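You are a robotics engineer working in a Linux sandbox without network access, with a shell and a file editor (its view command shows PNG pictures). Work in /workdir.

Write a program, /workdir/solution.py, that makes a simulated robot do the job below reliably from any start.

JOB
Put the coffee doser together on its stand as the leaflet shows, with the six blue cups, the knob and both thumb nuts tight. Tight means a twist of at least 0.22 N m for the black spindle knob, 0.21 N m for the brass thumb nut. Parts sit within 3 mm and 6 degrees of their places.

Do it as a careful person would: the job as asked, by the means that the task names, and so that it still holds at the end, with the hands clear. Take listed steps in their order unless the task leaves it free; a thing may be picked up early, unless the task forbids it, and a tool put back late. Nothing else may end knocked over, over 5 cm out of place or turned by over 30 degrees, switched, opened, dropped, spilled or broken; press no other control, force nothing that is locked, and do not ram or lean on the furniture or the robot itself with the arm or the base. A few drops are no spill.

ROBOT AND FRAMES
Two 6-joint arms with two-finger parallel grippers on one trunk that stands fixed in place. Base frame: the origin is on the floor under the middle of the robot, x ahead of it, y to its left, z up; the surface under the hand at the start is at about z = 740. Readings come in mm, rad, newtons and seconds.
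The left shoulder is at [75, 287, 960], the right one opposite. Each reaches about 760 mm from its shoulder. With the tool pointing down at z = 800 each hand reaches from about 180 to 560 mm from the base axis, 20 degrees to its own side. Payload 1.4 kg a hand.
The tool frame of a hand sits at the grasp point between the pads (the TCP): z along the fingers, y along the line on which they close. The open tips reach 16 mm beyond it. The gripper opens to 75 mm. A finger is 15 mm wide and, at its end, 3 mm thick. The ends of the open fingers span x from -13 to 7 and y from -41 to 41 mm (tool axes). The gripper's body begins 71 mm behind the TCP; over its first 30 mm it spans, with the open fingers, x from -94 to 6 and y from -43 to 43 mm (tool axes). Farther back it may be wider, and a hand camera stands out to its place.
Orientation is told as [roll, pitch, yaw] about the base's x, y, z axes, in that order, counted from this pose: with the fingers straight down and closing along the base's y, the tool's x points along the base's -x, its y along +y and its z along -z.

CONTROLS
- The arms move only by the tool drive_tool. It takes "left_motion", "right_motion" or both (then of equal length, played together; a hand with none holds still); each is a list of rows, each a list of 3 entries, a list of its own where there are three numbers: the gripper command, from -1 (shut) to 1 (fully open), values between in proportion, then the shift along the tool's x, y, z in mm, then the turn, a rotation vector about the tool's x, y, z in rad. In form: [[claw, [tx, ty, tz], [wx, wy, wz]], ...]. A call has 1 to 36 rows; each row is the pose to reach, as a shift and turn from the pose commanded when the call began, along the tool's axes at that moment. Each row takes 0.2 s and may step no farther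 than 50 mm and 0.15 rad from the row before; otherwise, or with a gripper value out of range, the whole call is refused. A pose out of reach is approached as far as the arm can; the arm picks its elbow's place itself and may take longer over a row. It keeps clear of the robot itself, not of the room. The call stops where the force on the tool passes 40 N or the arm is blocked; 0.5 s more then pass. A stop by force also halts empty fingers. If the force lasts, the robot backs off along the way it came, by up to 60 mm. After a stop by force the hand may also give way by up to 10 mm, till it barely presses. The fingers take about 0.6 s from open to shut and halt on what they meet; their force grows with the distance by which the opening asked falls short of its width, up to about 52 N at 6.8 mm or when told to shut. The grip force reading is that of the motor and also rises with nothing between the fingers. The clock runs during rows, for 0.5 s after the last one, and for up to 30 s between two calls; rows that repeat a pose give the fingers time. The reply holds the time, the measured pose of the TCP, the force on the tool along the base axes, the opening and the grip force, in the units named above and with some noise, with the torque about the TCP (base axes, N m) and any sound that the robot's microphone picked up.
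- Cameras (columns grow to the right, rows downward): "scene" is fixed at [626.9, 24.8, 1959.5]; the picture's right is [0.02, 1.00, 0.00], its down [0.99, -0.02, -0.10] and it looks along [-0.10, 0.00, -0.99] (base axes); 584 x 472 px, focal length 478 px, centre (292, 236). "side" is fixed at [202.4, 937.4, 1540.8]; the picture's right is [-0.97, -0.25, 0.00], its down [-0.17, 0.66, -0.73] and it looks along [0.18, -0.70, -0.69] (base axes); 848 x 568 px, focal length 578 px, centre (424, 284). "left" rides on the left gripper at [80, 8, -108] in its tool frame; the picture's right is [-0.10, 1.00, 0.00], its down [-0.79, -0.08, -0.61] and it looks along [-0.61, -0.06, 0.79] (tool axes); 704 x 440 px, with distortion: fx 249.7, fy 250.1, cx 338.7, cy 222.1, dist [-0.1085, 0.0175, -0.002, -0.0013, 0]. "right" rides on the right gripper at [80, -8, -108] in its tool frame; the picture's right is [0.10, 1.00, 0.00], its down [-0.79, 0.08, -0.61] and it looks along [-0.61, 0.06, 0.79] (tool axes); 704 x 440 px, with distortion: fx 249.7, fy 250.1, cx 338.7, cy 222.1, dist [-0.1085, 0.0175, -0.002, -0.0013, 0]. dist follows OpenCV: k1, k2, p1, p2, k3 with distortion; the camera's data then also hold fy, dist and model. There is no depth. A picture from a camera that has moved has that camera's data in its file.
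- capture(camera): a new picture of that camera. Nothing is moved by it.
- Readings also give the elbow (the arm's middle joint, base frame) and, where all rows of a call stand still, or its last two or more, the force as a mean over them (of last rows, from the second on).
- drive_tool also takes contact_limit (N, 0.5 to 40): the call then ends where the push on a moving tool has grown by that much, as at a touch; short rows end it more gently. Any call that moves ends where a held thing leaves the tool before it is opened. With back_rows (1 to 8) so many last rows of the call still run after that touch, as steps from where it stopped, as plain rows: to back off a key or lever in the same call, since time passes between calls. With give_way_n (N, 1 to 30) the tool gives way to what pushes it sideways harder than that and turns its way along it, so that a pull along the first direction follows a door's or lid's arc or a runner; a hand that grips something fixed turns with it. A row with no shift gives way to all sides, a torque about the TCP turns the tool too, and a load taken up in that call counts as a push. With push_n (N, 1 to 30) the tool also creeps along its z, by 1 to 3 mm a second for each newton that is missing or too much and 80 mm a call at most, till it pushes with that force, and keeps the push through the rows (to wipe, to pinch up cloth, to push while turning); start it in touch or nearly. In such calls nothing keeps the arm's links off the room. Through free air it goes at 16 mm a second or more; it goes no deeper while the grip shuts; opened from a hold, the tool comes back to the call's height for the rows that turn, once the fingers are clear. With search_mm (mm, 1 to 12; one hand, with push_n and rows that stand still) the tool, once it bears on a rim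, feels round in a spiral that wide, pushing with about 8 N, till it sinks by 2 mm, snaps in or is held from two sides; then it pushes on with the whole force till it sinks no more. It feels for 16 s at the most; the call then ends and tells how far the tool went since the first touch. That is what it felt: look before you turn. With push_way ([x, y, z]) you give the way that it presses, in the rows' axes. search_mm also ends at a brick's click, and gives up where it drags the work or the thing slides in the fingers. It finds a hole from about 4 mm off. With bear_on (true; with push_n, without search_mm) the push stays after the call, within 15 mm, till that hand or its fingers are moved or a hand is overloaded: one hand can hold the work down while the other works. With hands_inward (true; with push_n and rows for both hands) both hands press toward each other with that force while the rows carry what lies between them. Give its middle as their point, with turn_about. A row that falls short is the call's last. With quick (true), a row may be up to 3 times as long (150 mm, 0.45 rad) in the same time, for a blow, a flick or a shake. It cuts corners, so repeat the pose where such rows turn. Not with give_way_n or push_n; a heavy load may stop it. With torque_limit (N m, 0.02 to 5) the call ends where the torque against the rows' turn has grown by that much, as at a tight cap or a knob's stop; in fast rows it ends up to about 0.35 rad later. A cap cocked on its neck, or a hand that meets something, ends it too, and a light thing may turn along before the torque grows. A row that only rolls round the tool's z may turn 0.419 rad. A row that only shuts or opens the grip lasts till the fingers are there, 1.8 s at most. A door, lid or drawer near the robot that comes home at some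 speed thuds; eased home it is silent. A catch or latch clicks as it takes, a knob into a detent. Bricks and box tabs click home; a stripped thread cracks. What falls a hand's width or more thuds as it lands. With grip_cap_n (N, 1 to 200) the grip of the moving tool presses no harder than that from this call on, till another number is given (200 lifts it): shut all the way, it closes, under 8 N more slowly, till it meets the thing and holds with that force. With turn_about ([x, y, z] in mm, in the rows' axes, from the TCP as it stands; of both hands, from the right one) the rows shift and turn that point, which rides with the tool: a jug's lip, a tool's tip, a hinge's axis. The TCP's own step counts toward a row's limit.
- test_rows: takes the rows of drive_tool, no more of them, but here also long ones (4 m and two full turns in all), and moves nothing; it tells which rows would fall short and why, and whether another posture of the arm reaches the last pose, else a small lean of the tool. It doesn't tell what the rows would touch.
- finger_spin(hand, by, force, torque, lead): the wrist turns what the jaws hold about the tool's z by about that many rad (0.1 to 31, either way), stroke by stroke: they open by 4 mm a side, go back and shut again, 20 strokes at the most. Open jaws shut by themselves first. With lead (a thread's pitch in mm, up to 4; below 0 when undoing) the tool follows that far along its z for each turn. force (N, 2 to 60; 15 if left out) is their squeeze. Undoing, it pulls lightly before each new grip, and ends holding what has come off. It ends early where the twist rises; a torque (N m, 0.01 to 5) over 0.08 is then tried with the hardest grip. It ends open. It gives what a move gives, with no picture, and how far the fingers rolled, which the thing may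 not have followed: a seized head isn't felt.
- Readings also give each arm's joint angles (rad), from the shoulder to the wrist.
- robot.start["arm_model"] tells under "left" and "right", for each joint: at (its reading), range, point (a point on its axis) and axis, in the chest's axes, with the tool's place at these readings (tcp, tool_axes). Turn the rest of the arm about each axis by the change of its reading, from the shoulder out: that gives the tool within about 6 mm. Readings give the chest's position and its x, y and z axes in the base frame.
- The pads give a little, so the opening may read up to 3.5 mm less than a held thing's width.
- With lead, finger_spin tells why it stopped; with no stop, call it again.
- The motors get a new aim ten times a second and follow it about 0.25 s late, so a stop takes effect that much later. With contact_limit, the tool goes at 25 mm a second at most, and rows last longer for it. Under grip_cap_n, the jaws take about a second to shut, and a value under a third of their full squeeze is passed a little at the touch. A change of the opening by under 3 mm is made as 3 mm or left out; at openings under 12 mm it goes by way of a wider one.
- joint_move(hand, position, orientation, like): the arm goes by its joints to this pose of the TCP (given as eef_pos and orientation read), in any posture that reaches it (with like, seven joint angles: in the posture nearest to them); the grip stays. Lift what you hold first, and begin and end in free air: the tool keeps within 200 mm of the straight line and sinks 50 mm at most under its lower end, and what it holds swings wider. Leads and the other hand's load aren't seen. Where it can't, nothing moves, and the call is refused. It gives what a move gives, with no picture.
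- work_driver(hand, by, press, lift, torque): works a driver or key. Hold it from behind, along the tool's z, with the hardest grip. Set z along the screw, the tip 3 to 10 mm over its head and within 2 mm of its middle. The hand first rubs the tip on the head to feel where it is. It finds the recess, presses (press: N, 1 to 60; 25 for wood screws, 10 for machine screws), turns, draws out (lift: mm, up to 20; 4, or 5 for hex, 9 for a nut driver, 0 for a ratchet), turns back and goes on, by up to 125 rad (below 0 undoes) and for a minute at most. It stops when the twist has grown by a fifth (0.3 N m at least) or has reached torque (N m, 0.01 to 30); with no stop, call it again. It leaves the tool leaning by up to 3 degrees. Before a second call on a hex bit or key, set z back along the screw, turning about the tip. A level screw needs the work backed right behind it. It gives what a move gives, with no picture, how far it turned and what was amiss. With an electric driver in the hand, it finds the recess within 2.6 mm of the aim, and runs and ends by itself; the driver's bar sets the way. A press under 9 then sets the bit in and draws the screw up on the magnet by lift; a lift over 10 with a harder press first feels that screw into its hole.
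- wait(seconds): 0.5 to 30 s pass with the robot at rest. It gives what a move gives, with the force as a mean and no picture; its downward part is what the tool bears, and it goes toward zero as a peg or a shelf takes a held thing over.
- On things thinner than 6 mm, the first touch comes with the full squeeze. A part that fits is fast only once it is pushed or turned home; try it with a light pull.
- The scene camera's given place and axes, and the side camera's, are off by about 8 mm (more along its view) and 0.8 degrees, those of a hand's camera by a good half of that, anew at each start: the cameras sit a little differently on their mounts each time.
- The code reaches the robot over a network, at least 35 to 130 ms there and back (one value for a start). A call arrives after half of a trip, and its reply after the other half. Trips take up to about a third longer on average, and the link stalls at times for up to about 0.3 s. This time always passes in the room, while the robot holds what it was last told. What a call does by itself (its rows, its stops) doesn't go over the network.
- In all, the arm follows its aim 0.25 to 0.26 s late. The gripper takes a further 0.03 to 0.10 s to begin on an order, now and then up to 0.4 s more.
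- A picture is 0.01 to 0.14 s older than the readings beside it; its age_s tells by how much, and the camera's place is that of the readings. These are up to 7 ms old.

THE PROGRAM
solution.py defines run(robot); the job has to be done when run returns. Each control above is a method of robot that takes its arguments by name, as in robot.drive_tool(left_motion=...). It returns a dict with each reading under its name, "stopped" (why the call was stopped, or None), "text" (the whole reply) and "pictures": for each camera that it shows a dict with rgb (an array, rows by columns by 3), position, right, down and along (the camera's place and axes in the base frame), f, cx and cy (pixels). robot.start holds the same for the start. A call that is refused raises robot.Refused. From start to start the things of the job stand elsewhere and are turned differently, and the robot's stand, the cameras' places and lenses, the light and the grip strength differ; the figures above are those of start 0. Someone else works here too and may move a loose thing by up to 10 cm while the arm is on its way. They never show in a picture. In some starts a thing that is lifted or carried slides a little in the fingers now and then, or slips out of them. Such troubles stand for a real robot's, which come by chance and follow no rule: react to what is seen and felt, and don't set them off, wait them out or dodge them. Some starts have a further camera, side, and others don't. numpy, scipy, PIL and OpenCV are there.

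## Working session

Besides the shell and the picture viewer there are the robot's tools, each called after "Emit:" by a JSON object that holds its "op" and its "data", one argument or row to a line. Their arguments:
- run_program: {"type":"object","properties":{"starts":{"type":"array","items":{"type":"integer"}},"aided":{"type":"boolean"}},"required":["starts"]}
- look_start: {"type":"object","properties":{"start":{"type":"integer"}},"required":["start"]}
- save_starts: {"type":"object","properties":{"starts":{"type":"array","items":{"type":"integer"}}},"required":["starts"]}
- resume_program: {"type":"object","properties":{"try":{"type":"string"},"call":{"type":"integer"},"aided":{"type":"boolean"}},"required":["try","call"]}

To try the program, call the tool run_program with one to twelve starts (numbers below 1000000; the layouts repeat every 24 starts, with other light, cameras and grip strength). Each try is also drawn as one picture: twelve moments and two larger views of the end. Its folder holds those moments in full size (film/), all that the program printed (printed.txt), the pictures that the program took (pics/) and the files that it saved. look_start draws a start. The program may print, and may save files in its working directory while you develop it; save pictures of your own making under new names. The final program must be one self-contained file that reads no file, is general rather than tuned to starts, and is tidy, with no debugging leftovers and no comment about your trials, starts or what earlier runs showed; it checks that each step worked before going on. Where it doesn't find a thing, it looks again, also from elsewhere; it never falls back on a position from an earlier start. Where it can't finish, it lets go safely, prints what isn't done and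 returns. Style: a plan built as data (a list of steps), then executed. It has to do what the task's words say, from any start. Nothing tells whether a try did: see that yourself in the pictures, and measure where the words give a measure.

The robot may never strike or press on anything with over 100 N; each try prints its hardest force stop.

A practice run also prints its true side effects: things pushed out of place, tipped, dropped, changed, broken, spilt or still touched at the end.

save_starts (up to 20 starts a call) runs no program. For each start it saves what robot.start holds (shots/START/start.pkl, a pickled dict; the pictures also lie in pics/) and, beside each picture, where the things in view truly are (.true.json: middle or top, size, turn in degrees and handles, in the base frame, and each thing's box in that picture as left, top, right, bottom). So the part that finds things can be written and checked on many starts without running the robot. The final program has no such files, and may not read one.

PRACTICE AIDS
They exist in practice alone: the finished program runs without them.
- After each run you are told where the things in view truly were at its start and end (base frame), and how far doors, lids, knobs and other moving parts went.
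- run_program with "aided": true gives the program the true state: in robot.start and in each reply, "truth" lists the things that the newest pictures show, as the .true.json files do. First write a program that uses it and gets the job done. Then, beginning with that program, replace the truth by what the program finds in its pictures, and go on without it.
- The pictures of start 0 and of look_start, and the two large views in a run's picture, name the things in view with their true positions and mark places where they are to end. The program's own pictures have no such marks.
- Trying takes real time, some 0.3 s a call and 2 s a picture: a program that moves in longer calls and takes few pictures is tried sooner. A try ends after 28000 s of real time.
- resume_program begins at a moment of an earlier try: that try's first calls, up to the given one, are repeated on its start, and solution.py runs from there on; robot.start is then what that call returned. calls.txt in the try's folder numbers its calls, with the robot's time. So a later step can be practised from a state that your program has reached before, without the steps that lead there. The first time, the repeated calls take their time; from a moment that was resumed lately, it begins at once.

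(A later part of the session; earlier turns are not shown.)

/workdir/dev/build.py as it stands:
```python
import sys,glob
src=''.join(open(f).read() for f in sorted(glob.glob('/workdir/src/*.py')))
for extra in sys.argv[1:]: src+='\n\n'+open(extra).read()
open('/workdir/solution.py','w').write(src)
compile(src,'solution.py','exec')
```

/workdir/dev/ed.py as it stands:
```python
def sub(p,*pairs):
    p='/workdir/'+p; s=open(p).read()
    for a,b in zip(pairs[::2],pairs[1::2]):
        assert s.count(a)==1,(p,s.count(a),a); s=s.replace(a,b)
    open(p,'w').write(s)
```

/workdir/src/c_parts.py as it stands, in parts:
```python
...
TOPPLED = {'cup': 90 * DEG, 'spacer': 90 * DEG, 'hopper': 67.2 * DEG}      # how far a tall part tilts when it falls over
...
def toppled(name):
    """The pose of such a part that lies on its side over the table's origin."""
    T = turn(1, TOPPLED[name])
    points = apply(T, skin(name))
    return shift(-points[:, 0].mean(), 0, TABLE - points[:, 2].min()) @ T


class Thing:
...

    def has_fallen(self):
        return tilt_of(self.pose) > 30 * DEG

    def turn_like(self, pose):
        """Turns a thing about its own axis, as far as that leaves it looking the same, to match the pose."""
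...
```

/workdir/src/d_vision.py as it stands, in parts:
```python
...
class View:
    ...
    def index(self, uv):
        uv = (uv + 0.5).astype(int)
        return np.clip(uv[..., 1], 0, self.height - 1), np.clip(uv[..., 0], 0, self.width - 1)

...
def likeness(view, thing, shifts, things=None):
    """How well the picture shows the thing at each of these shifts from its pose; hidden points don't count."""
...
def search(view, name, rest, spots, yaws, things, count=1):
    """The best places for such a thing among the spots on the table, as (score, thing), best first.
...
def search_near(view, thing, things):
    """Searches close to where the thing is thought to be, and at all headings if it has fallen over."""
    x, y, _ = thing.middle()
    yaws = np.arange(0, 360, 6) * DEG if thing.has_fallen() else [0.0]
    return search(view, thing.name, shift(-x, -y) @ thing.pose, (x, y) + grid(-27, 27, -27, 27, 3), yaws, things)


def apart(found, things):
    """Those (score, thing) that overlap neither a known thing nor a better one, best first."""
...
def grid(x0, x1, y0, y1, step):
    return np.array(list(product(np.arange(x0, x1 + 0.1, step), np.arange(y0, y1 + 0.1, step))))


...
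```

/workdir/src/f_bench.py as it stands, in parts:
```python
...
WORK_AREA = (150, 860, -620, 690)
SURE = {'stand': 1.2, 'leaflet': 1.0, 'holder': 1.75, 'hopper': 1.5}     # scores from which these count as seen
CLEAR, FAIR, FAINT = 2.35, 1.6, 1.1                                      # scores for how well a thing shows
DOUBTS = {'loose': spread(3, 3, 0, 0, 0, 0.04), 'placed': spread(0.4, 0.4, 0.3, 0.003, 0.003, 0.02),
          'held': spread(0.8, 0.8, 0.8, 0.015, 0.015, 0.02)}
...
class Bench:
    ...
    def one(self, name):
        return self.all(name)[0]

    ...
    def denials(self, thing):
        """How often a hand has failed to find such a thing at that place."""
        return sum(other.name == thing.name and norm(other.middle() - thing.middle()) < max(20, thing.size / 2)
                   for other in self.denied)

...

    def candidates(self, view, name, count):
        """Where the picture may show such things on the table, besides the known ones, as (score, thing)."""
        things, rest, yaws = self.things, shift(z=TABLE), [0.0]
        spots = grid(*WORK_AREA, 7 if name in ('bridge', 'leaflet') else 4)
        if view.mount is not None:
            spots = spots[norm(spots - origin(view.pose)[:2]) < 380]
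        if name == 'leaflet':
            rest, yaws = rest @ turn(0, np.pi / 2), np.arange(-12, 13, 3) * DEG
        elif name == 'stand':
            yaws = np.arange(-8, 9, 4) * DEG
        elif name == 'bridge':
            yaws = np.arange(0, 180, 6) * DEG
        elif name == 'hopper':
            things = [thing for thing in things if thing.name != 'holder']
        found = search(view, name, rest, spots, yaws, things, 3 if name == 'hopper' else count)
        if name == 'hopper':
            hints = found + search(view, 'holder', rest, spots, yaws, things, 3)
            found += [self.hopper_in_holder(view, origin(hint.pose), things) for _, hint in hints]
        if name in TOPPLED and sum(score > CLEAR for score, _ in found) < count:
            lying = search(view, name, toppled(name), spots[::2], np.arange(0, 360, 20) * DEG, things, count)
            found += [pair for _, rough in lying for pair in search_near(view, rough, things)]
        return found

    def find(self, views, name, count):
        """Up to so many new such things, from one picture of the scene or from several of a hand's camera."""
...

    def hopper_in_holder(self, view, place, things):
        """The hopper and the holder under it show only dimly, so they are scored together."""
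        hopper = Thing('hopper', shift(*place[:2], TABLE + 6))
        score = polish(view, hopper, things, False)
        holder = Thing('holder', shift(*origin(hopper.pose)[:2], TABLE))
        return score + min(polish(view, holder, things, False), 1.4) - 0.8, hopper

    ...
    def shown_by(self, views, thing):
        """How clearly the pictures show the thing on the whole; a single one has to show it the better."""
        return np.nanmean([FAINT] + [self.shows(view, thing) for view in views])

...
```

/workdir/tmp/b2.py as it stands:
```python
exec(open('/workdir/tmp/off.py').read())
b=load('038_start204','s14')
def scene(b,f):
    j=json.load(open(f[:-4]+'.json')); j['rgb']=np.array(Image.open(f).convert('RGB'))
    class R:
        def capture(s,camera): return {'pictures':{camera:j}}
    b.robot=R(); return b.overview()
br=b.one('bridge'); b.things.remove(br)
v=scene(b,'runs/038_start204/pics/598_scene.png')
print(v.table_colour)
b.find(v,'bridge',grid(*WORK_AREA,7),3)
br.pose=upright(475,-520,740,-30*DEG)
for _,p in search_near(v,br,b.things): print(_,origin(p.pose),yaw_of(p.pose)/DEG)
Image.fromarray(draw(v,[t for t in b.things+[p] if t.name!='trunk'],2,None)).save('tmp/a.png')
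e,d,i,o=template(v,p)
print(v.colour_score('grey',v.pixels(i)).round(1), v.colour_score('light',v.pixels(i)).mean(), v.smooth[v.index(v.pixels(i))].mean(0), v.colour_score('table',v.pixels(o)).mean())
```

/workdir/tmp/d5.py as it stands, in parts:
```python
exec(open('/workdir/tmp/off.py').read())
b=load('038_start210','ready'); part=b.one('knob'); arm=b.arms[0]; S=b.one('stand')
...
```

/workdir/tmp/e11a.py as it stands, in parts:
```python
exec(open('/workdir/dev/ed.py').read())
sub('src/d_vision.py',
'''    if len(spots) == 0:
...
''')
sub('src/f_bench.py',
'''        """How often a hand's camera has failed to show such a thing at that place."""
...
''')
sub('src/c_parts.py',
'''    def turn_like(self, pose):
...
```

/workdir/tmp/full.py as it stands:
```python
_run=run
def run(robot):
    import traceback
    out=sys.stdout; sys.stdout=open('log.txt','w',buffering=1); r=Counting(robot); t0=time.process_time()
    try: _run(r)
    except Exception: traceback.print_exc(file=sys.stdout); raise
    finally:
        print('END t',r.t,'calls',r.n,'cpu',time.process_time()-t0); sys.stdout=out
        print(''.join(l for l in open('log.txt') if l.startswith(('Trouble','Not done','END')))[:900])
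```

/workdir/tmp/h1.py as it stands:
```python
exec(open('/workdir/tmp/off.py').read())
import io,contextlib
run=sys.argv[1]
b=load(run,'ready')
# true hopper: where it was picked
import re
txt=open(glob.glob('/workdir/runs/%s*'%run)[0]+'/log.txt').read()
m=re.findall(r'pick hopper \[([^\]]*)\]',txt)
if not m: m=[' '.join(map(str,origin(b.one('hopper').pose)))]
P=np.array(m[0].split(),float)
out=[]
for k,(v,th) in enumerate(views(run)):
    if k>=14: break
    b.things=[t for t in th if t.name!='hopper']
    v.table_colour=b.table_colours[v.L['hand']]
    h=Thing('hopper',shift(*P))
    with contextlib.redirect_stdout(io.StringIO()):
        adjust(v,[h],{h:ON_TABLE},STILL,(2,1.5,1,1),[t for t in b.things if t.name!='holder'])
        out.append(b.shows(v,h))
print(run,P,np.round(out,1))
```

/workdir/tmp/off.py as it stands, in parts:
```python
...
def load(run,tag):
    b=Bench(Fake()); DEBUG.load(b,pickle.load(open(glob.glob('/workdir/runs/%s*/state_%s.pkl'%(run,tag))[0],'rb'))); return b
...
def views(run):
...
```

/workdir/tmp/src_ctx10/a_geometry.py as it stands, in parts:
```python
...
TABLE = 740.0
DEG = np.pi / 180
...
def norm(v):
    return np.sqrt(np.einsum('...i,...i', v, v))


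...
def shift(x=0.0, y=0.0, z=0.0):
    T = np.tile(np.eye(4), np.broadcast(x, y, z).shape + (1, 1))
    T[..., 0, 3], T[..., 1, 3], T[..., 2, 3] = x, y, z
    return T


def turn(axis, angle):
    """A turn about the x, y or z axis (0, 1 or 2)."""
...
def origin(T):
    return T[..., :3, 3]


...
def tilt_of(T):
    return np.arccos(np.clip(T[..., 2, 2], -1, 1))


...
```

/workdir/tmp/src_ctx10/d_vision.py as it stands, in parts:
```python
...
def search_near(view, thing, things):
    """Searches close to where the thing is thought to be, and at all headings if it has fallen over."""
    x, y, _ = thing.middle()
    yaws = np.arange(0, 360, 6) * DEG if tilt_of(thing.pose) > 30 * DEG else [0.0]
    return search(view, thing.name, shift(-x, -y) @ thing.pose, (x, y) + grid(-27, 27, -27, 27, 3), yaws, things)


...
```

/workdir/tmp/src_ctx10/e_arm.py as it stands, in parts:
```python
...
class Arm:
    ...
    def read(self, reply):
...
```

```bash
cd /workdir; cat dev/lib.py | head -30; cat dev/debug.py; sed -i "s/b.find(v,'bridge',grid(\*WORK_AREA,7),3)/b.find([v],'bridge',3)/" tmp/b2.py; python3 dev/build.py dev/debug.py tmp/full.py; time python3 tmp/b2.py; ls runs | tail -30
```

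```text
import glob,sys,pickle,json,time
sys.path.insert(0,'/workdir/dev')
for _f in sorted(glob.glob('/workdir/src/*.py')): exec(compile(open(_f).read(),_f,'exec'))
from mont import mont
np.set_printoptions(precision=2,suppress=True,linewidth=190)
NAMES={'white wear plate':'plate','cup rotor':'rotor','blue dosing cup':'cup','gold top disc':'disc','black spacer':'spacer','hopper bridge':'bridge','clear hopper':'hopper','hopper lid':'lid','black spindle knob':'knob','brass thumb nut':'nut'}
def truth(s):
    seen={}
    for f in glob.glob(f'/workdir/shots/{s%24}/pics/*.true.json'):
        for t in json.load(open(f))['things']: seen[(t['name'],tuple(t['centre']))]=t
    return [(NAMES[n],np.array(c),t['yaw']) for (n,c),t in seen.items()]
def draw(view,things,scale=1.5,crop=None,label=False,gamma=0.7):
    im=(255*(view.rgb/255.)**gamma).astype(np.uint8)
    im=cv2.resize(im,None,fx=scale,fy=scale,interpolation=cv2.INTER_CUBIC)
    for t in things:
        P,_=visible_edges(view,t,things)
        if not len(P): continue
        uv=np.round((view.pixels(apply(t.pose,P))+.5)*scale-.5).astype(int)
        col=(255,0,255) if t.state=='held' else (255,255,0)
        for u,v in uv: im[v:v+(2 if scale>=2.5 else 1),u:u+2]=col
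        if label: cv2.putText(im,t.name,tuple(int(a) for a in uv.max(0)),0,.4,(255,0,0))
    if crop: im=im[int(crop[1]*scale):int(crop[3]*scale),int(crop[0]*scale):int(crop[2]*scale)]
    return np.ascontiguousarray(im)
import pickle,os,time,sys
np.set_printoptions(precision=1,suppress=True,linewidth=200)
class Counting:
    def __init__(s,robot): s._r=robot; s.n=0; s.start=robot.start; s.Refused=robot.Refused; s.truth=None; s.t=0
    def __getattr__(s,k):
        f=getattr(s._r,k)
        def g(**kw):
            s.n+=1; r=f(**kw)
            if r.get('truth'): s.truth=r['truth']
            s.t=r.get('t',s.t)
            if k=='capture': s.pic=r['pictures'][kw['camera']]
            t=r.get('text','')
            odd=[l for l in t.split('\n') if l and not l.startswith(('t:','left_','right_','chest')) and 'joints allow' not in l]
            if odd and k!='capture': print('   [%d %s] %s'%(s.n,k,' | '.join(odd)[:400]))
            return r
        return g
class Debug:
    looks=[];drives=[]
    def drive(s,arm,start,path,wrench):
        s.drives.append(dict(n=arm.robot.n,hand=arm.hand,start=start,path=path,q=arm.q,aim=arm.aim,drag=arm.drag,load=arm.load,bias=arm.bias,wrench=wrench,F=np.r_[arm.reply[arm.hand+'_ft_force'],arm.reply[arm.hand+'_moment']],held=arm.held and arm.held.name))
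        pickle.dump(s.drives,open('drives.pkl','wb'))
    def look(s,bench,arm,view,predicted):
        r=bench.robot; d=between(predicted,view.pose); s.view=view
        sup=' '.join('%s%.2f'%(t.name[:3],v.mean()) for t,v in view.support.items() if t.state!='loose' or norm(t.middle()-origin(arm.pose()))<100)
        print('   look#%d %s d'%(r.n,arm.hand[0]),d[:3],d[3:]*1e3,sup)
        s.looks.append(dict(n=r.n,hand=arm.hand,pose=view.pose,mount=arm.mount,gap=arm.gap,q=arm.q,load=arm.load,things=[(t.name,t.pose,t.state) for t in bench.things],pic={k:v for k,v in r.pic.items() if k!='rgb'},truth=r.truth))
        pickle.dump(s.looks,open('looks.pkl','wb'))
    def truth(s,bench,name):
        return [(t['centre'],t['yaw'],t['tilt']) for t in (bench.robot.truth or []) if name in t['name']]
    def save(s,bench,tag):
        robot=bench.robot
        bench.robot=None
        for a in bench.arms: a.robot=None
        try:
            import copyreg
            st=dict(things=[(t.name,t.pose,t.state) for t in bench.things],tc=bench.table_colours,denied=[(t.name,t.pose) for t in bench.denied],arms=[{k:(bench.things.index(v) if k=='held' and v else v) for k,v in a.__dict__.items() if k not in('reply','robot')} for a in bench.arms],n=robot.n)
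            pickle.dump(st,open('state_%s.pkl'%tag,'wb')); print('== state',tag,'call',robot.n,'t',robot.t)
        finally:
            bench.robot=robot
            for a in bench.arms: a.robot=robot
    def load(s,bench,st):
        bench.things=[]
        for n,p,state in st['things']:
            if n=='spindle': continue
            if n=='platform': n='trunk'
            t=Thing(n,p);t.state=state;bench.things.append(t)
        bench.table_colours=st['tc']; bench.denied=[Thing(*d) for d in st.get('denied',[])]
        for a,d in zip(bench.arms,st['arms']):
            a.__dict__.update(d)
            if d['held'] is not None: a.held=bench.things[d['held']]
        bench.robot.n=st['n']
DEBUG=Debug()
[81.88 91.42 94.49]
   find bridge [(2.22, [456.7, -512.4, 740.0], 0), (1.23, [259.5, -291.5, 740.0], 0), (1.22, [269.3, 149.9, 740.0], 0)]
2.2369006953056583 [ 456.57 -512.38  740.  ] -31.462200938827213
[0.  1.  0.5 1.  1.  1.  0.9 0.  1.  1.  1.  0.2 1.  1.  0.4 1.  1.  1.  1.  1.  1.  1.  1.  0.8 1.  1.  0.1 1.  1.  1.  1.  1.  1.  1.  0.  1.  1.  0.8 0.8 1.  1.  0.7 1.  1.  1.  1.  1.
 1. ] 0.104728185 [101.28 102.67 101.59] 1.0
028_start211
028_start212
028_start214
029_start202
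030_start202
031_start202
032_start202
033_start202
034_start19
035_start212
036_start202
036_start210
036_start211
036_start212
036_start216
036_start217
037_start202
038_start204
038_start210
038_start217
038_start223
038_start224
038_start227
038_start229
038_start231
038_start232
038_start233
038_start237
038_start239
039_start210
real	0m7.434s
user	0m7.346s
sys	0m0.225s
```

```bash
cd /workdir; cat > tmp/h2.py <<'EOF'
exec(open('/workdir/tmp/off.py').read())
import io,contextlib,re
for run in sys.argv[2:]:
    b=load(run,'ready'); keep=list(b.things)
    vs=[]
    for k,(v,th) in enumerate(views(run)):
        if k>=14: break
        v.table_colour=b.table_colours[v.L['hand']]
        if k%7: vs.append(v)
    for name in sys.argv[1].split(','):
        true=[t for t in keep if t.name==name]
        b.things=[t for t in keep if t.name!=name]
        t0=time.time(); o=io.StringIO()
        with contextlib.redirect_stdout(o): f=b.find(vs,name,len(true)+2)
        print(run,'%.0fs'%(time.time()-t0),[origin(t.pose).round().tolist() for t in true][:2],[l for l in o.getvalue().splitlines() if 'find' in l][0],len(f),flush=True)
EOF
(python3 tmp/h2.py hopper $(ls runs | grep 038 | head -6) > tmp/h2a.txt 2>&1 &) ; python3 tmp/h2.py hopper $(ls runs | grep 038 | tail -6); sleep 20; cat tmp/h2a.txt
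```

```text
038_start229 95s [[631.0, -289.0, 746.0]]    find hopper [(3.14, [630.6, -288.9, 746.0], 0), (1.39, [648.9, -295.4, 746.0], 0), (1.27, [601.6, -263.8, 746.0], 0)] 1
038_start231 82s [[587.0, -270.0, 740.0]]    find hopper [(2.9, [587.0, -271.8, 740.0], 0), (1.09, [556.6, -244.3, 740.0], 0), (1.08, [609.1, -274.2, 740.0], 0)] 1
038_start232 91s [[457.0, -376.0, 740.0]]    find hopper [(1.98, [455.1, -349.8, 746.0], 0), (1.43, [432.9, -362.3, 746.0], 0), (1.12, [394.8, -319.9, 746.0], 0)] 0
038_start233 92s [[640.0, -322.0, 740.0]]    find hopper [(1.08, [580.9, -233.1, 746.0], 0), (0.94, [355.3, 284.7, 746.0], 0), (0.93, [540.0, -230.8, 746.0], 0)] 0
038_start237 92s [[606.0, -194.0, 740.0]]    find hopper [(1.17, [567.0, -156.8, 746.0], 0), (1.08, [521.1, -124.3, 746.0], 0), (0.98, [535.2, -139.7, 746.0], 0)] 0
038_start239 82s [[688.0, -25.0, 740.0]]    find hopper [(2.78, [686.6, -23.3, 740.0], 0), (1.36, [670.2, -22.0, 740.0], 0), (1.16, [670.4, -44.3, 740.0], 0)] 1
038_start204 98s [[613.0, -311.0, 746.0]]    find hopper [(3.3, [612.7, -311.1, 746.0], 0), (1.3, [585.5, -298.3, 746.0], 0), (1.27, [592.1, -329.1, 746.0], 0)] 1
038_start210 86s [[636.0, -236.0, 746.0]]    find hopper [(3.38, [637.4, -235.6, 746.0], 0), (1.52, [632.5, -230.9, 752.5], 67), (1.43, [613.9, -227.5, 746.0], 0)] 1
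038_start217 91s [[724.0, 106.0, 752.0]]    find hopper [(2.53, [632.1, 59.2, 740.0], 0), (1.04, [686.4, 80.3, 740.0], 0), (0.99, [597.8, 49.1, 740.0], 0)] 1
038_start223 93s [[629.0, -250.0, 740.0]]    find hopper [(1.18, [676.8, -93.1, 746.0], 0), (0.99, [674.6, 11.4, 746.0], 0), (0.9, [663.3, 204.5, 746.0], 0)] 0
038_start224 88s [[592.0, -205.0, 740.0]]    find hopper [(2.87, [592.2, -205.8, 740.0], 0), (0.99, [559.9, -176.7, 740.0], 0), (0.94, [591.7, -179.4, 740.0], 0)] 1
038_start227 79s [[596.0, -237.0, 740.0]]    find hopper [(1.78, [589.8, -221.6, 746.0], 0), (1.28, [571.9, -244.6, 752.5], 67), (0.98, [548.6, -227.7, 746.0], 0)] 0
```

```bash
cd /workdir; for r in 038_start237 038_start227 038_start233 038_start223 038_start232; do python3 tmp/h1.py $r; done; cat > tmp/h3.py <<'EOF'
exec(open('/workdir/tmp/off.py').read())
import io,contextlib,re
for run in sys.argv[1:]:
    b=load(run,'ready'); keep=list(b.things); true=b.one('hopper')
    b.things=[t for t in keep if t.name!='hopper']
    print(run,origin(true.pose))
    for k,(v,th) in enumerate(views(run)):
        if k>=14: break
        v.table_colour=b.table_colours[v.L['hand']]
        if k%7==0: continue
        spots=grid(*WORK_AREA,4); spots=spots[norm(spots-origin(v.pose)[:2])<380]
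        f=search(v,'hopper',shift(z=TABLE),spots,[0.0],b.things,3)
        print(k,v.n,'%.0f'%norm(origin(true.pose-v.pose)[:2]),'true like %.2f'%likeness(v,true,np.zeros((1,3)),b.things)[0],[(round(float(s),2),origin(t.pose)[:2].round().tolist()) for s,t in f])
EOF
python3 tmp/h3.py 038_start237 038_start227
```

```text
038_start237 [ 607.7 -198.9  740. ] [3.4 3.2 nan nan nan nan nan 4.4 3.3 3.3 3.6 3.5 nan 3.4]
038_start227 [ 597.  -240.9  740. ] [4.2 4.3 2.6 nan nan nan nan 2.1 3.2 nan 3.5 3.6 nan 3.5]
038_start233 [ 652.9 -331.2  740. ] [nan 2.8 nan nan nan nan nan nan 3.7 nan 3.9 3.9 nan 4. ]
038_start223 [ 626.1 -244.2  740. ] [2.3 2.8 nan nan nan nan nan nan 3.4 3.2 3.  3.1 nan 3.3]
038_start232 [ 459.2 -382.2  740. ] [nan nan nan nan nan 3.6 nan 3.7 3.5 3.5 3.7 3.9 nan 3.9]
038_start237 [ 606.27 -193.96  740.  ]
1 10 499 true like 1.57 [(0.68, [316.0, 115.0]), (0.67, [362.0, -51.0]), (0.6, [473.0, -104.0])]
2 12 353 true like 0.00 [(0.61, [585.0, -71.0]), (0.52, [659.0, -56.0]), (0.49, [615.0, -63.0])]
3 14 189 true like 0.00 [(0.6, [343.0, 137.0]), (0.6, [334.0, 257.0]), (0.52, [343.0, 100.0])]
4 16 152 true like 0.00 [(0.59, [465.0, -100.0]), (0.57, [358.0, 84.0]), (0.5, [509.0, -53.0])]
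5 18 540 true like 0.94 [(0.76, [461.0, -75.0]), (0.71, [485.0, -96.0]), (0.66, [218.0, 120.0])]
6 20 343 true like 0.00 [(0.42, [495.0, 409.0]), (0.37, [462.0, 410.0]), (0.35, [523.0, 116.0])]
8 27 608 true like 1.57 [(0.74, [496.0, 4.0]), (0.68, [636.0, 432.0]), (0.49, [581.0, 404.0])]
9 29 598 true like 1.74 [(0.67, [556.0, 404.0]), (0.65, [262.0, 165.0]), (0.62, [258.0, -53.0])]
10 31 432 true like 1.57 [(0.84, [568.0, -156.0]), (0.63, [541.0, -167.0]), (0.57, [348.0, -3.0])]
11 33 493 true like 1.47 [(0.58, [499.0, -110.0]), (0.57, [310.0, 8.0]), (0.55, [234.0, 108.0])]
12 35 675 true like 0.00 [(0.68, [646.0, 435.0]), (0.62, [615.0, 436.0]), (0.62, [682.0, 432.0])]
13 37 478 true like 1.65 [(0.8, [626.0, 408.0]), (0.77, [646.0, 427.0]), (0.56, [603.0, 372.0])]
038_start227 [ 596.42 -236.76  740.  ]
1 10 462 true like 2.29 [(0.65, [353.0, 451.0]), (0.61, [508.0, -187.0]), (0.57, [399.0, -73.0])]
2 12 331 true like 0.73 [(0.9, [613.0, -232.0]), (0.79, [590.0, -221.0]), (0.55, [230.0, 124.0])]
3 14 137 true like 0.00 [(0.69, [375.0, 145.0]), (0.66, [370.0, -59.0]), (0.59, [410.0, 211.0])]
4 16 139 true like 0.54 [(0.73, [397.0, 140.0]), (0.57, [370.0, 97.0]), (0.55, [346.0, -244.0])]
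5 18 502 true like 0.00 [(0.64, [425.0, -211.0]), (0.53, [246.0, -19.0]), (0.51, [390.0, -166.0])]
6 20 293 true like 0.00 [(0.5, [600.0, -60.0]), (0.43, [390.0, 279.0]), (0.38, [294.0, 307.0])]
8 27 536 true like 1.90 [(0.52, [457.0, -30.0]), (0.47, [292.0, 14.0]), (0.46, [344.0, -47.0])]
9 29 550 true like 1.07 [(0.82, [221.0, -177.0]), (0.68, [245.0, 5.0]), (0.65, [405.0, -121.0])]
10 31 398 true like 1.99 [(0.95, [568.0, -223.0]), (0.88, [554.0, -192.0]), (0.65, [417.0, -88.0])]
11 33 465 true like 2.09 [(0.72, [406.0, -90.0]), (0.69, [314.0, -212.0]), (0.67, [530.0, -172.0])]
12 35 607 true like 0.00 [(0.62, [295.0, 147.0]), (0.53, [319.0, 313.0]), (0.5, [402.0, 78.0])]
13 37 421 true like 2.00 [(1.07, [575.0, -189.0]), (0.7, [570.0, -162.0]), (0.7, [552.0, -194.0])]
```

```bash
cd /workdir; python3 - <<'EOF'
s=open('src/f_bench.py').read()
i=s.index('    def candidates('); j=s.index('    def hopper_in_holder')
s=s[:i]+'''    def standing(self, view, name, spots, things, count):
        rest, yaws = shift(z=TABLE), HEADINGS.get(name, np.zeros(1)) * DEG
        if name != 'hopper':
            return search(view, name, rest @ turn(0, np.pi / 2) if name == 'leaflet' else rest, spots, yaws, things, count)
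        found = search(view, name, rest, spots, yaws, things, 3)
        hints = found + search(view, 'holder', rest, spots, yaws, things, 3)
        return found + [self.hopper_in_holder(view, origin(hint.pose), things) for _, hint in hints]

    def fallen(self, view, name, spots, things, count):
        rough = search(view, name, toppled(name), spots[::2], np.arange(0, 360, 20) * DEG, things, count)
        return [(score, thing) for _, guess in rough for score, thing in search_near(view, guess, things)]

    def candidates(self, way, views, name, count):
        """Where the pictures may show such things, standing or fallen, besides the known ones: (score, thing)."""
        things, found = [thing for thing in self.things if (name, thing.name) != ('hopper', 'holder')], []
        spots = grid(*WORK_AREA, 7 if name in ('bridge', 'leaflet') else 4)
        for view in views:
            if view.mount is None:
                found += way(view, name, spots, things, count)
            else:
                near = spots[norm(spots - origin(view.pose)[:2]) < 650]
                found += [(self.shown_by(views, thing), thing) for _, thing in way(view, name, near, things, count)]
        return apart([(score - 0.3 * (self.denials(thing) + (way == self.fallen)), thing) for score, thing in found], things)

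    def find(self, views, name, count):
        """Up to so many new such things, from one picture of the scene or from several of a hand's camera."""
        found = self.candidates(self.standing, views, name, count)
        if name in TOPPLED and sum(score > CLEAR for score, _ in found) < count:
            found = apart(found + self.candidates(self.fallen, views, name, count), [])
        needed = SURE.get(name, 1.8) if views[0].mount is None else 2.15 if name == 'hopper' else CLEAR
        print('   find', name, [(round(float(s), 2), origin(t.pose).round(1).tolist(), round(tilt_of(t.pose) / DEG)) for s, t in found[:count]])  #dbg
        return [thing for score, thing in found[:count] if score > needed]

'''+s[j:]
s=s.replace('''CLEAR, FAIR, FAINT =''','''HEADINGS = {'leaflet': np.arange(-12, 13, 3), 'stand': np.arange(-8, 9, 4), 'bridge': np.arange(0, 180, 6)}
CLEAR, FAIR, FAINT =''')
s=s.replace("return [(score, thing) for _, guess in rough for score, thing in search_near(view, guess, things)]","return [pair for _, guess in rough for pair in search_near(view, guess, things)]")
open('src/f_bench.py','w').write(s)
s=open('src/c_parts.py').read()
s=s.replace('''    def has_fallen(self):
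        return tilt_of(self.pose) > 30 * DEG

''','')
open('src/c_parts.py','w').write(s)
s=open('src/d_vision.py').read()
s=s.replace("if thing.has_fallen() else","if tilt_of(thing.pose) > 30 * DEG else")
open('src/d_vision.py','w').write(s)
EOF
sed -i 's/f=b.find(vs,name,len(true)+2)/f=b.find(vs,name,len(true)); c=b.candidates(b.standing,vs,name,len(true)+1) if name!="hopper" else []; print("find",[round(float(s),2) for s,_ in c[:len(true)+2]])/; s/if .find. in l\]\[0\]/if "find" in l]/' tmp/h2.py
(python3 tmp/h2.py hopper $(ls runs | grep 038 | head -6) > tmp/h2a.txt 2>&1 &) ; python3 tmp/h2.py hopper $(ls runs | grep 038 | tail -6); sleep 20; cat tmp/h2a.txt
```

```text
038_start229 23s [[631.0, -289.0, 746.0]] ['   find hopper [(3.17, [631.2, -289.4, 746.0], 0)]', 'find []'] 1
038_start231 23s [[587.0, -270.0, 740.0]] ['   find hopper [(2.9, [587.0, -271.8, 740.0], 0)]', 'find []'] 1
038_start232 22s [[457.0, -376.0, 740.0]] ['   find hopper [(3.2, [460.7, -379.8, 740.0], 0)]', 'find []'] 1
038_start233 22s [[640.0, -322.0, 740.0]] ['   find hopper [(3.29, [641.9, -322.0, 740.0], 0)]', 'find []'] 1
038_start237 23s [[606.0, -194.0, 740.0]] ['   find hopper [(3.06, [608.0, -198.6, 740.0], 0)]', 'find []'] 1
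038_start239 25s [[688.0, -25.0, 740.0]] ['   find hopper [(2.81, [686.3, -23.5, 740.0], 0)]', 'find []'] 1
038_start204 23s [[613.0, -311.0, 746.0]] ['   find hopper [(3.34, [613.3, -310.6, 746.0], 0)]', 'find []'] 1
038_start210 22s [[636.0, -236.0, 746.0]] ['   find hopper [(3.38, [637.4, -235.6, 746.0], 0)]', 'find []'] 1
038_start217 23s [[724.0, 106.0, 752.0]] ['   find hopper [(2.53, [633.2, 58.3, 740.0], 0)]', 'find []'] 1
038_start223 23s [[629.0, -250.0, 740.0]] ['   find hopper [(2.82, [626.9, -242.1, 740.0], 0)]', 'find []'] 1
038_start224 23s [[592.0, -205.0, 740.0]] ['   find hopper [(2.85, [592.3, -205.2, 740.0], 0)]', 'find []'] 1
038_start227 24s [[596.0, -237.0, 740.0]] ['   find hopper [(3.11, [597.4, -238.8, 740.0], 0)]', 'find []'] 1
```

```bash
cd /workdir; sed -i "s/\[origin(t.pose).round().tolist() for t in true\]\[:2\],\[l for l in o.getvalue().splitlines() if \"find\" in l\],len(f)/name,len(true),len(f),[round(min(norm(origin(t.pose-u.pose)) for u in true)) for t in f],o.getvalue().splitlines()[-1]/" tmp/h2.py; (python3 tmp/h2.py nut,knob,lid,spacer,bridge,plate,rotor,disc 038_start204 038_start223 > tmp/h2a.txt 2>&1 &) ; timeout 560 python3 tmp/h2.py nut,knob,lid,spacer,bridge,plate,rotor,disc,cup 038_start229 038_start237; cat tmp/h2a.txt
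```

```text
038_start229 9s nut 2 2 [0, 0] find [3.87, 3.82, 2.42, 2.24]
038_start229 10s knob 1 1 [1] find [3.58, 2.04, 1.96]
038_start229 11s lid 1 1 [1] find [2.77, 2.02, 1.76]
038_start229 10s spacer 2 2 [1, 0] find [4.43, 4.33, 2.14, 1.65]
038_start229 153s bridge 1 1 [1] find [3.79, 2.36, 2.1]
038_start229 34s plate 1 1 [1] find [4.06, 2.03, 1.71]
038_start229 31s rotor 1 1 [0] find [3.6, 1.91, 1.8]
038_start229 13s disc 1 1 [1] find [3.47, 1.92, 1.85]
038_start229 19s cup 6 6 [0, 0, 2, 0, 2, 2] find [3.78, 3.52, 3.46, 3.43, 3.16, 2.84, 2.36, 2.05]
038_start237 10s nut 2 2 [1, 1] find [3.81, 3.68, 2.45, 2.4]
038_start237 12s knob 1 1 [1] find [3.28, 2.02, 1.63]
038_start237 14s lid 1 1 [7] find [3.37, 1.52, 1.5]
038_start237 11s spacer 2 2 [1, 0] find [4.29, 3.83, 1.91, 1.82]
038_start237 146s bridge 1 1 [0] find [3.64, 2.11, 2.04]
038_start237 33s plate 1 1 [1] find [3.87, 1.69, 1.58]
038_start237 32s rotor 1 1 [1] find [3.41, 1.6, 1.42]
038_start204 9s nut 2 2 [0, 1] find [4.13, 3.93, 2.48, 2.34]
038_start204 10s knob 1 1 [1] find [3.7, 2.06, 1.87]
038_start204 11s lid 1 1 [4] find [2.96, 2.03, 1.85]
038_start204 10s spacer 2 2 [1, 1] find [4.31, 4.22, 2.15, 1.81]
038_start204 157s bridge 1 1 [1] find [3.74, 1.95, 1.74]
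038_start204 34s plate 1 1 [1] find [4.14, 1.71, 1.71]
038_start204 29s rotor 1 1 [0] find [3.42, 2.09, 1.16]
038_start204 12s disc 1 1 [5] find [3.33, 1.92, 1.88]
038_start223 10s nut 2 2 [0, 0] find [3.96, 3.8, 2.51, 2.37]
038_start223 9s knob 1 1 [0] find [3.04, 2.09, 2.0]
038_start223 11s lid 1 1 [10] find [3.45, 1.45, 1.41]
038_start223 11s spacer 2 2 [0, 10] find [4.01, 3.48, 1.87, 1.78]
038_start223 156s bridge 1 1 [0] find [3.42, 2.21, 2.2]
038_start223 35s plate 1 1 [1] find [3.73, 1.94, 1.68]
038_start223 33s rotor 1 1 [1] find [3.51, 2.04, 1.51]
038_start223 12s disc 1 1 [4] find [3.41, 2.02, 1.85]
```

```bash
cd /workdir; python3 - <<'EOF'
exec(open('/workdir/dev/ed.py').read())
sub('src/f_bench.py',
'''SURE = {'stand': 1.2, 'leaflet': 1.0, 'holder': 1.75, 'hopper': 1.5}     # scores from which these count as seen
''','''SURE = {'stand': 1.2, 'leaflet': 1.0, 'holder': 1.75, 'hopper': 1.5}     # scores from which these count as seen
SURE_BY_HAND = {'hopper': 2.15, 'nut': 2.65}
''',
'''else 2.15 if name == 'hopper' else CLEAR''','''else SURE_BY_HAND.get(name, 2.4)''')
EOF
(for e in -0.03 -0.07; do python3 tmp/p5.py $e "[18]" | sh tmp/short.sh; done > tmp/o1.txt 2>&1 &); for e in 0 -0.05; do python3 tmp/p5.py $e "[18]" | sh tmp/short.sh; done; sleep 10; cat tmp/o1.txt; cat tmp/d4.py; cat tmp/d6.py; cat tmp/common.py; cat tmp/t3.py
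```

```text
18 72s kno:l8/47>(375,530) | [l110/40] bri:r13/47~16,40 [l110/44] [r90/50] lid:r8/60
18 70s kno:l9/50>(375,530) | [l110/44] bri:r14/47~16,53 [l110/50] [r90/53] lid:r19/62
18 71s kno:l9/50>(375,530) | [l110/44] bri:r14/47~16,53 [l110/47] [r90/52] lid:r18/62
18 69s kno:l10/50>(375,530) | [l110/47] bri:r15/47~20,40 [l110/52] [r90/55] !!lid no hand 
exec(open('/workdir/tmp/off.py').read())
b=load('038_start210','ready'); part=b.one('knob'); arm=b.arms[0]; S=b.one('stand')
print(origin(S.pose),origin(part.pose),between(arm.pose(),chain(1.,arm.q)[0]))
def limit(T,op):
    P,room=hand_cloud(arm,op,4.0); L=S.local(apply(T,P)); out=[]
    for k,so in enumerate(S.solids):
        d=so.distance(L)-room; i=d.argmin()
        if d[i]<6: out.append('s%d %.1f tool%s'%(k,d[i],P[i].round().astype(int).tolist()))
    q=arm.joints_for(T); read,j,_=chain(1.,q); J=S.local(apply(T@inv(read),j))
    return out,'q3 %.2f true %.2f'%(q[2],arm.true_joints(q)[2]),J[3:5].round().astype(int).tolist()
c=pick_costs(b,part,b.things)[arm]
for i in np.argsort(c.ravel())[:2]:
    idx=np.unravel_index(i,c.shape); hold=holds_of('knob')[idx]; print('hold',LEANS[idx[0]]/DEG,GRIPS['knob'].spots[idx[1]],idx[2],c[idx])
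    A=within_reach(arm,over(part,hold,30)); B=within_reach(arm,over(part,hold,4),TAUT); C=raised(part.pose@hold,1.5)
    for T in [A,twisted(A,between(A,B)/2),B,twisted(B,between(B,C)/2),C]: print('  ',origin(T).round(),*limit(T,54))
exec(open('/workdir/tmp/scn.py').read())
s=18; b=Bench(Fake(s)); b.things=[Thing('trunk',np.eye(4))]+[Thing(n,p) for n,p in LAY[s]]
part=b.one('knob'); arm=b.arms[0]; S=b.one('stand'); print(origin(S.pose),origin(part.pose),yaw_of(S.pose)/DEG)
g0=GRIPS['knob']; LEANS=np.arange(40,57,1.5)*DEG
for err in eval(sys.argv[1]):
  arm.pose_at=lambda q:twisted(chain(arm.side,q)[0],np.r_[0,0,0,turn(2,-0.4)[:3,:3]@[0,err,0]])
  for x in (0,-4,-8):
   for z in (9,12):
    GRIPS['knob']=g0._replace(spots=[Spot(0,x=x,z=z,yaw=y,roll=roll) for y in (0,2.5,5,7.5) for roll in (-20,-10,0,10,20)]); holds_of.cache_clear()
    H=holds_of('knob')[:,:,[32,33,34,35,0]]
    T=shift(*origin(part.pose))@H
    ok=np.isfinite(reach_costs(arm,T,25))
    q=arm.joints_for(T[ok]); g=clearance(arm,q,48,[S]); g[:,0]+=2
    o=[]
    for i in np.argsort(-g.min(1))[:3]:
        idx=np.argwhere(ok)[i]; sp=GRIPS['knob'].spots[idx[1]]
        o.append('lean %.0f yaw %.0f roll %d gap %.1f q3 %.2f'%(LEANS[idx[0]]/DEG,idx[2]*10-40+sp.yaw,sp.roll,g[i].min(),q[i,2]))
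    print(err,x,z,' | '.join(o))
def grab(bench,thing,goal,mouth):
    g=choose(bench,thing,goal,mouth+20)
    print('**',thing.name,g.arm.hand,'cost %.1f lean %.0f yaw %.0f -> %.0f'%(g.cost,np.degrees(np.arccos(-g.hold[2,2])),wrap(yaw_of(thing.pose@g.hold@DOWN))/DEG,wrap(yaw_of(g.goal@g.hold@DOWN))/DEG))
    pick(bench,thing,g); bring(bench,g.arm,g.goal,mouth); return g
def fit(bench,thing,goal,mouth,twist=0):
    g=grab(bench,thing,goal,mouth); lower(bench,g.arm,g.goal,twist); let_go(bench,g.arm,'placed')
    thing.pose=goal
    bench.look(g.arm); print('   end',between(goal,thing.pose)*[1,1,1,1e3,1e3,1e3],DEBUG.truth(bench,thing.name)[:6])

def resume(robot,run,tag):
    bench=Bench(Counting(robot)); DEBUG.load(bench,pickle.load(open('/workdir/runs/%s/state_%s.pkl'%(run,tag),'rb'))); return bench
exec(open('/workdir/tmp/common.py').read())
def run(robot):
    bench=resume(robot,'028_start202','s17')
    for step in PLAN[-2:]:
        print(attempt(bench,step.action,step))
    attempt(bench,recover)
```

```bash
cd /workdir; python3 dev/build.py dev/debug.py tmp/full.py; cat tmp/full.py
```

```text
_run=run
def run(robot):
    import traceback
    out=sys.stdout; sys.stdout=open('log.txt','w',buffering=1); r=Counting(robot); t0=time.process_time()
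    try: _run(r)
    except Exception: traceback.print_exc(file=sys.stdout); raise
    finally:
        print('END t',r.t,'calls',r.n,'cpu',time.process_time()-t0); sys.stdout=out
        print(''.join(l for l in open('log.txt') if l.startswith(('Trouble','Not done','END')))[:900])
```

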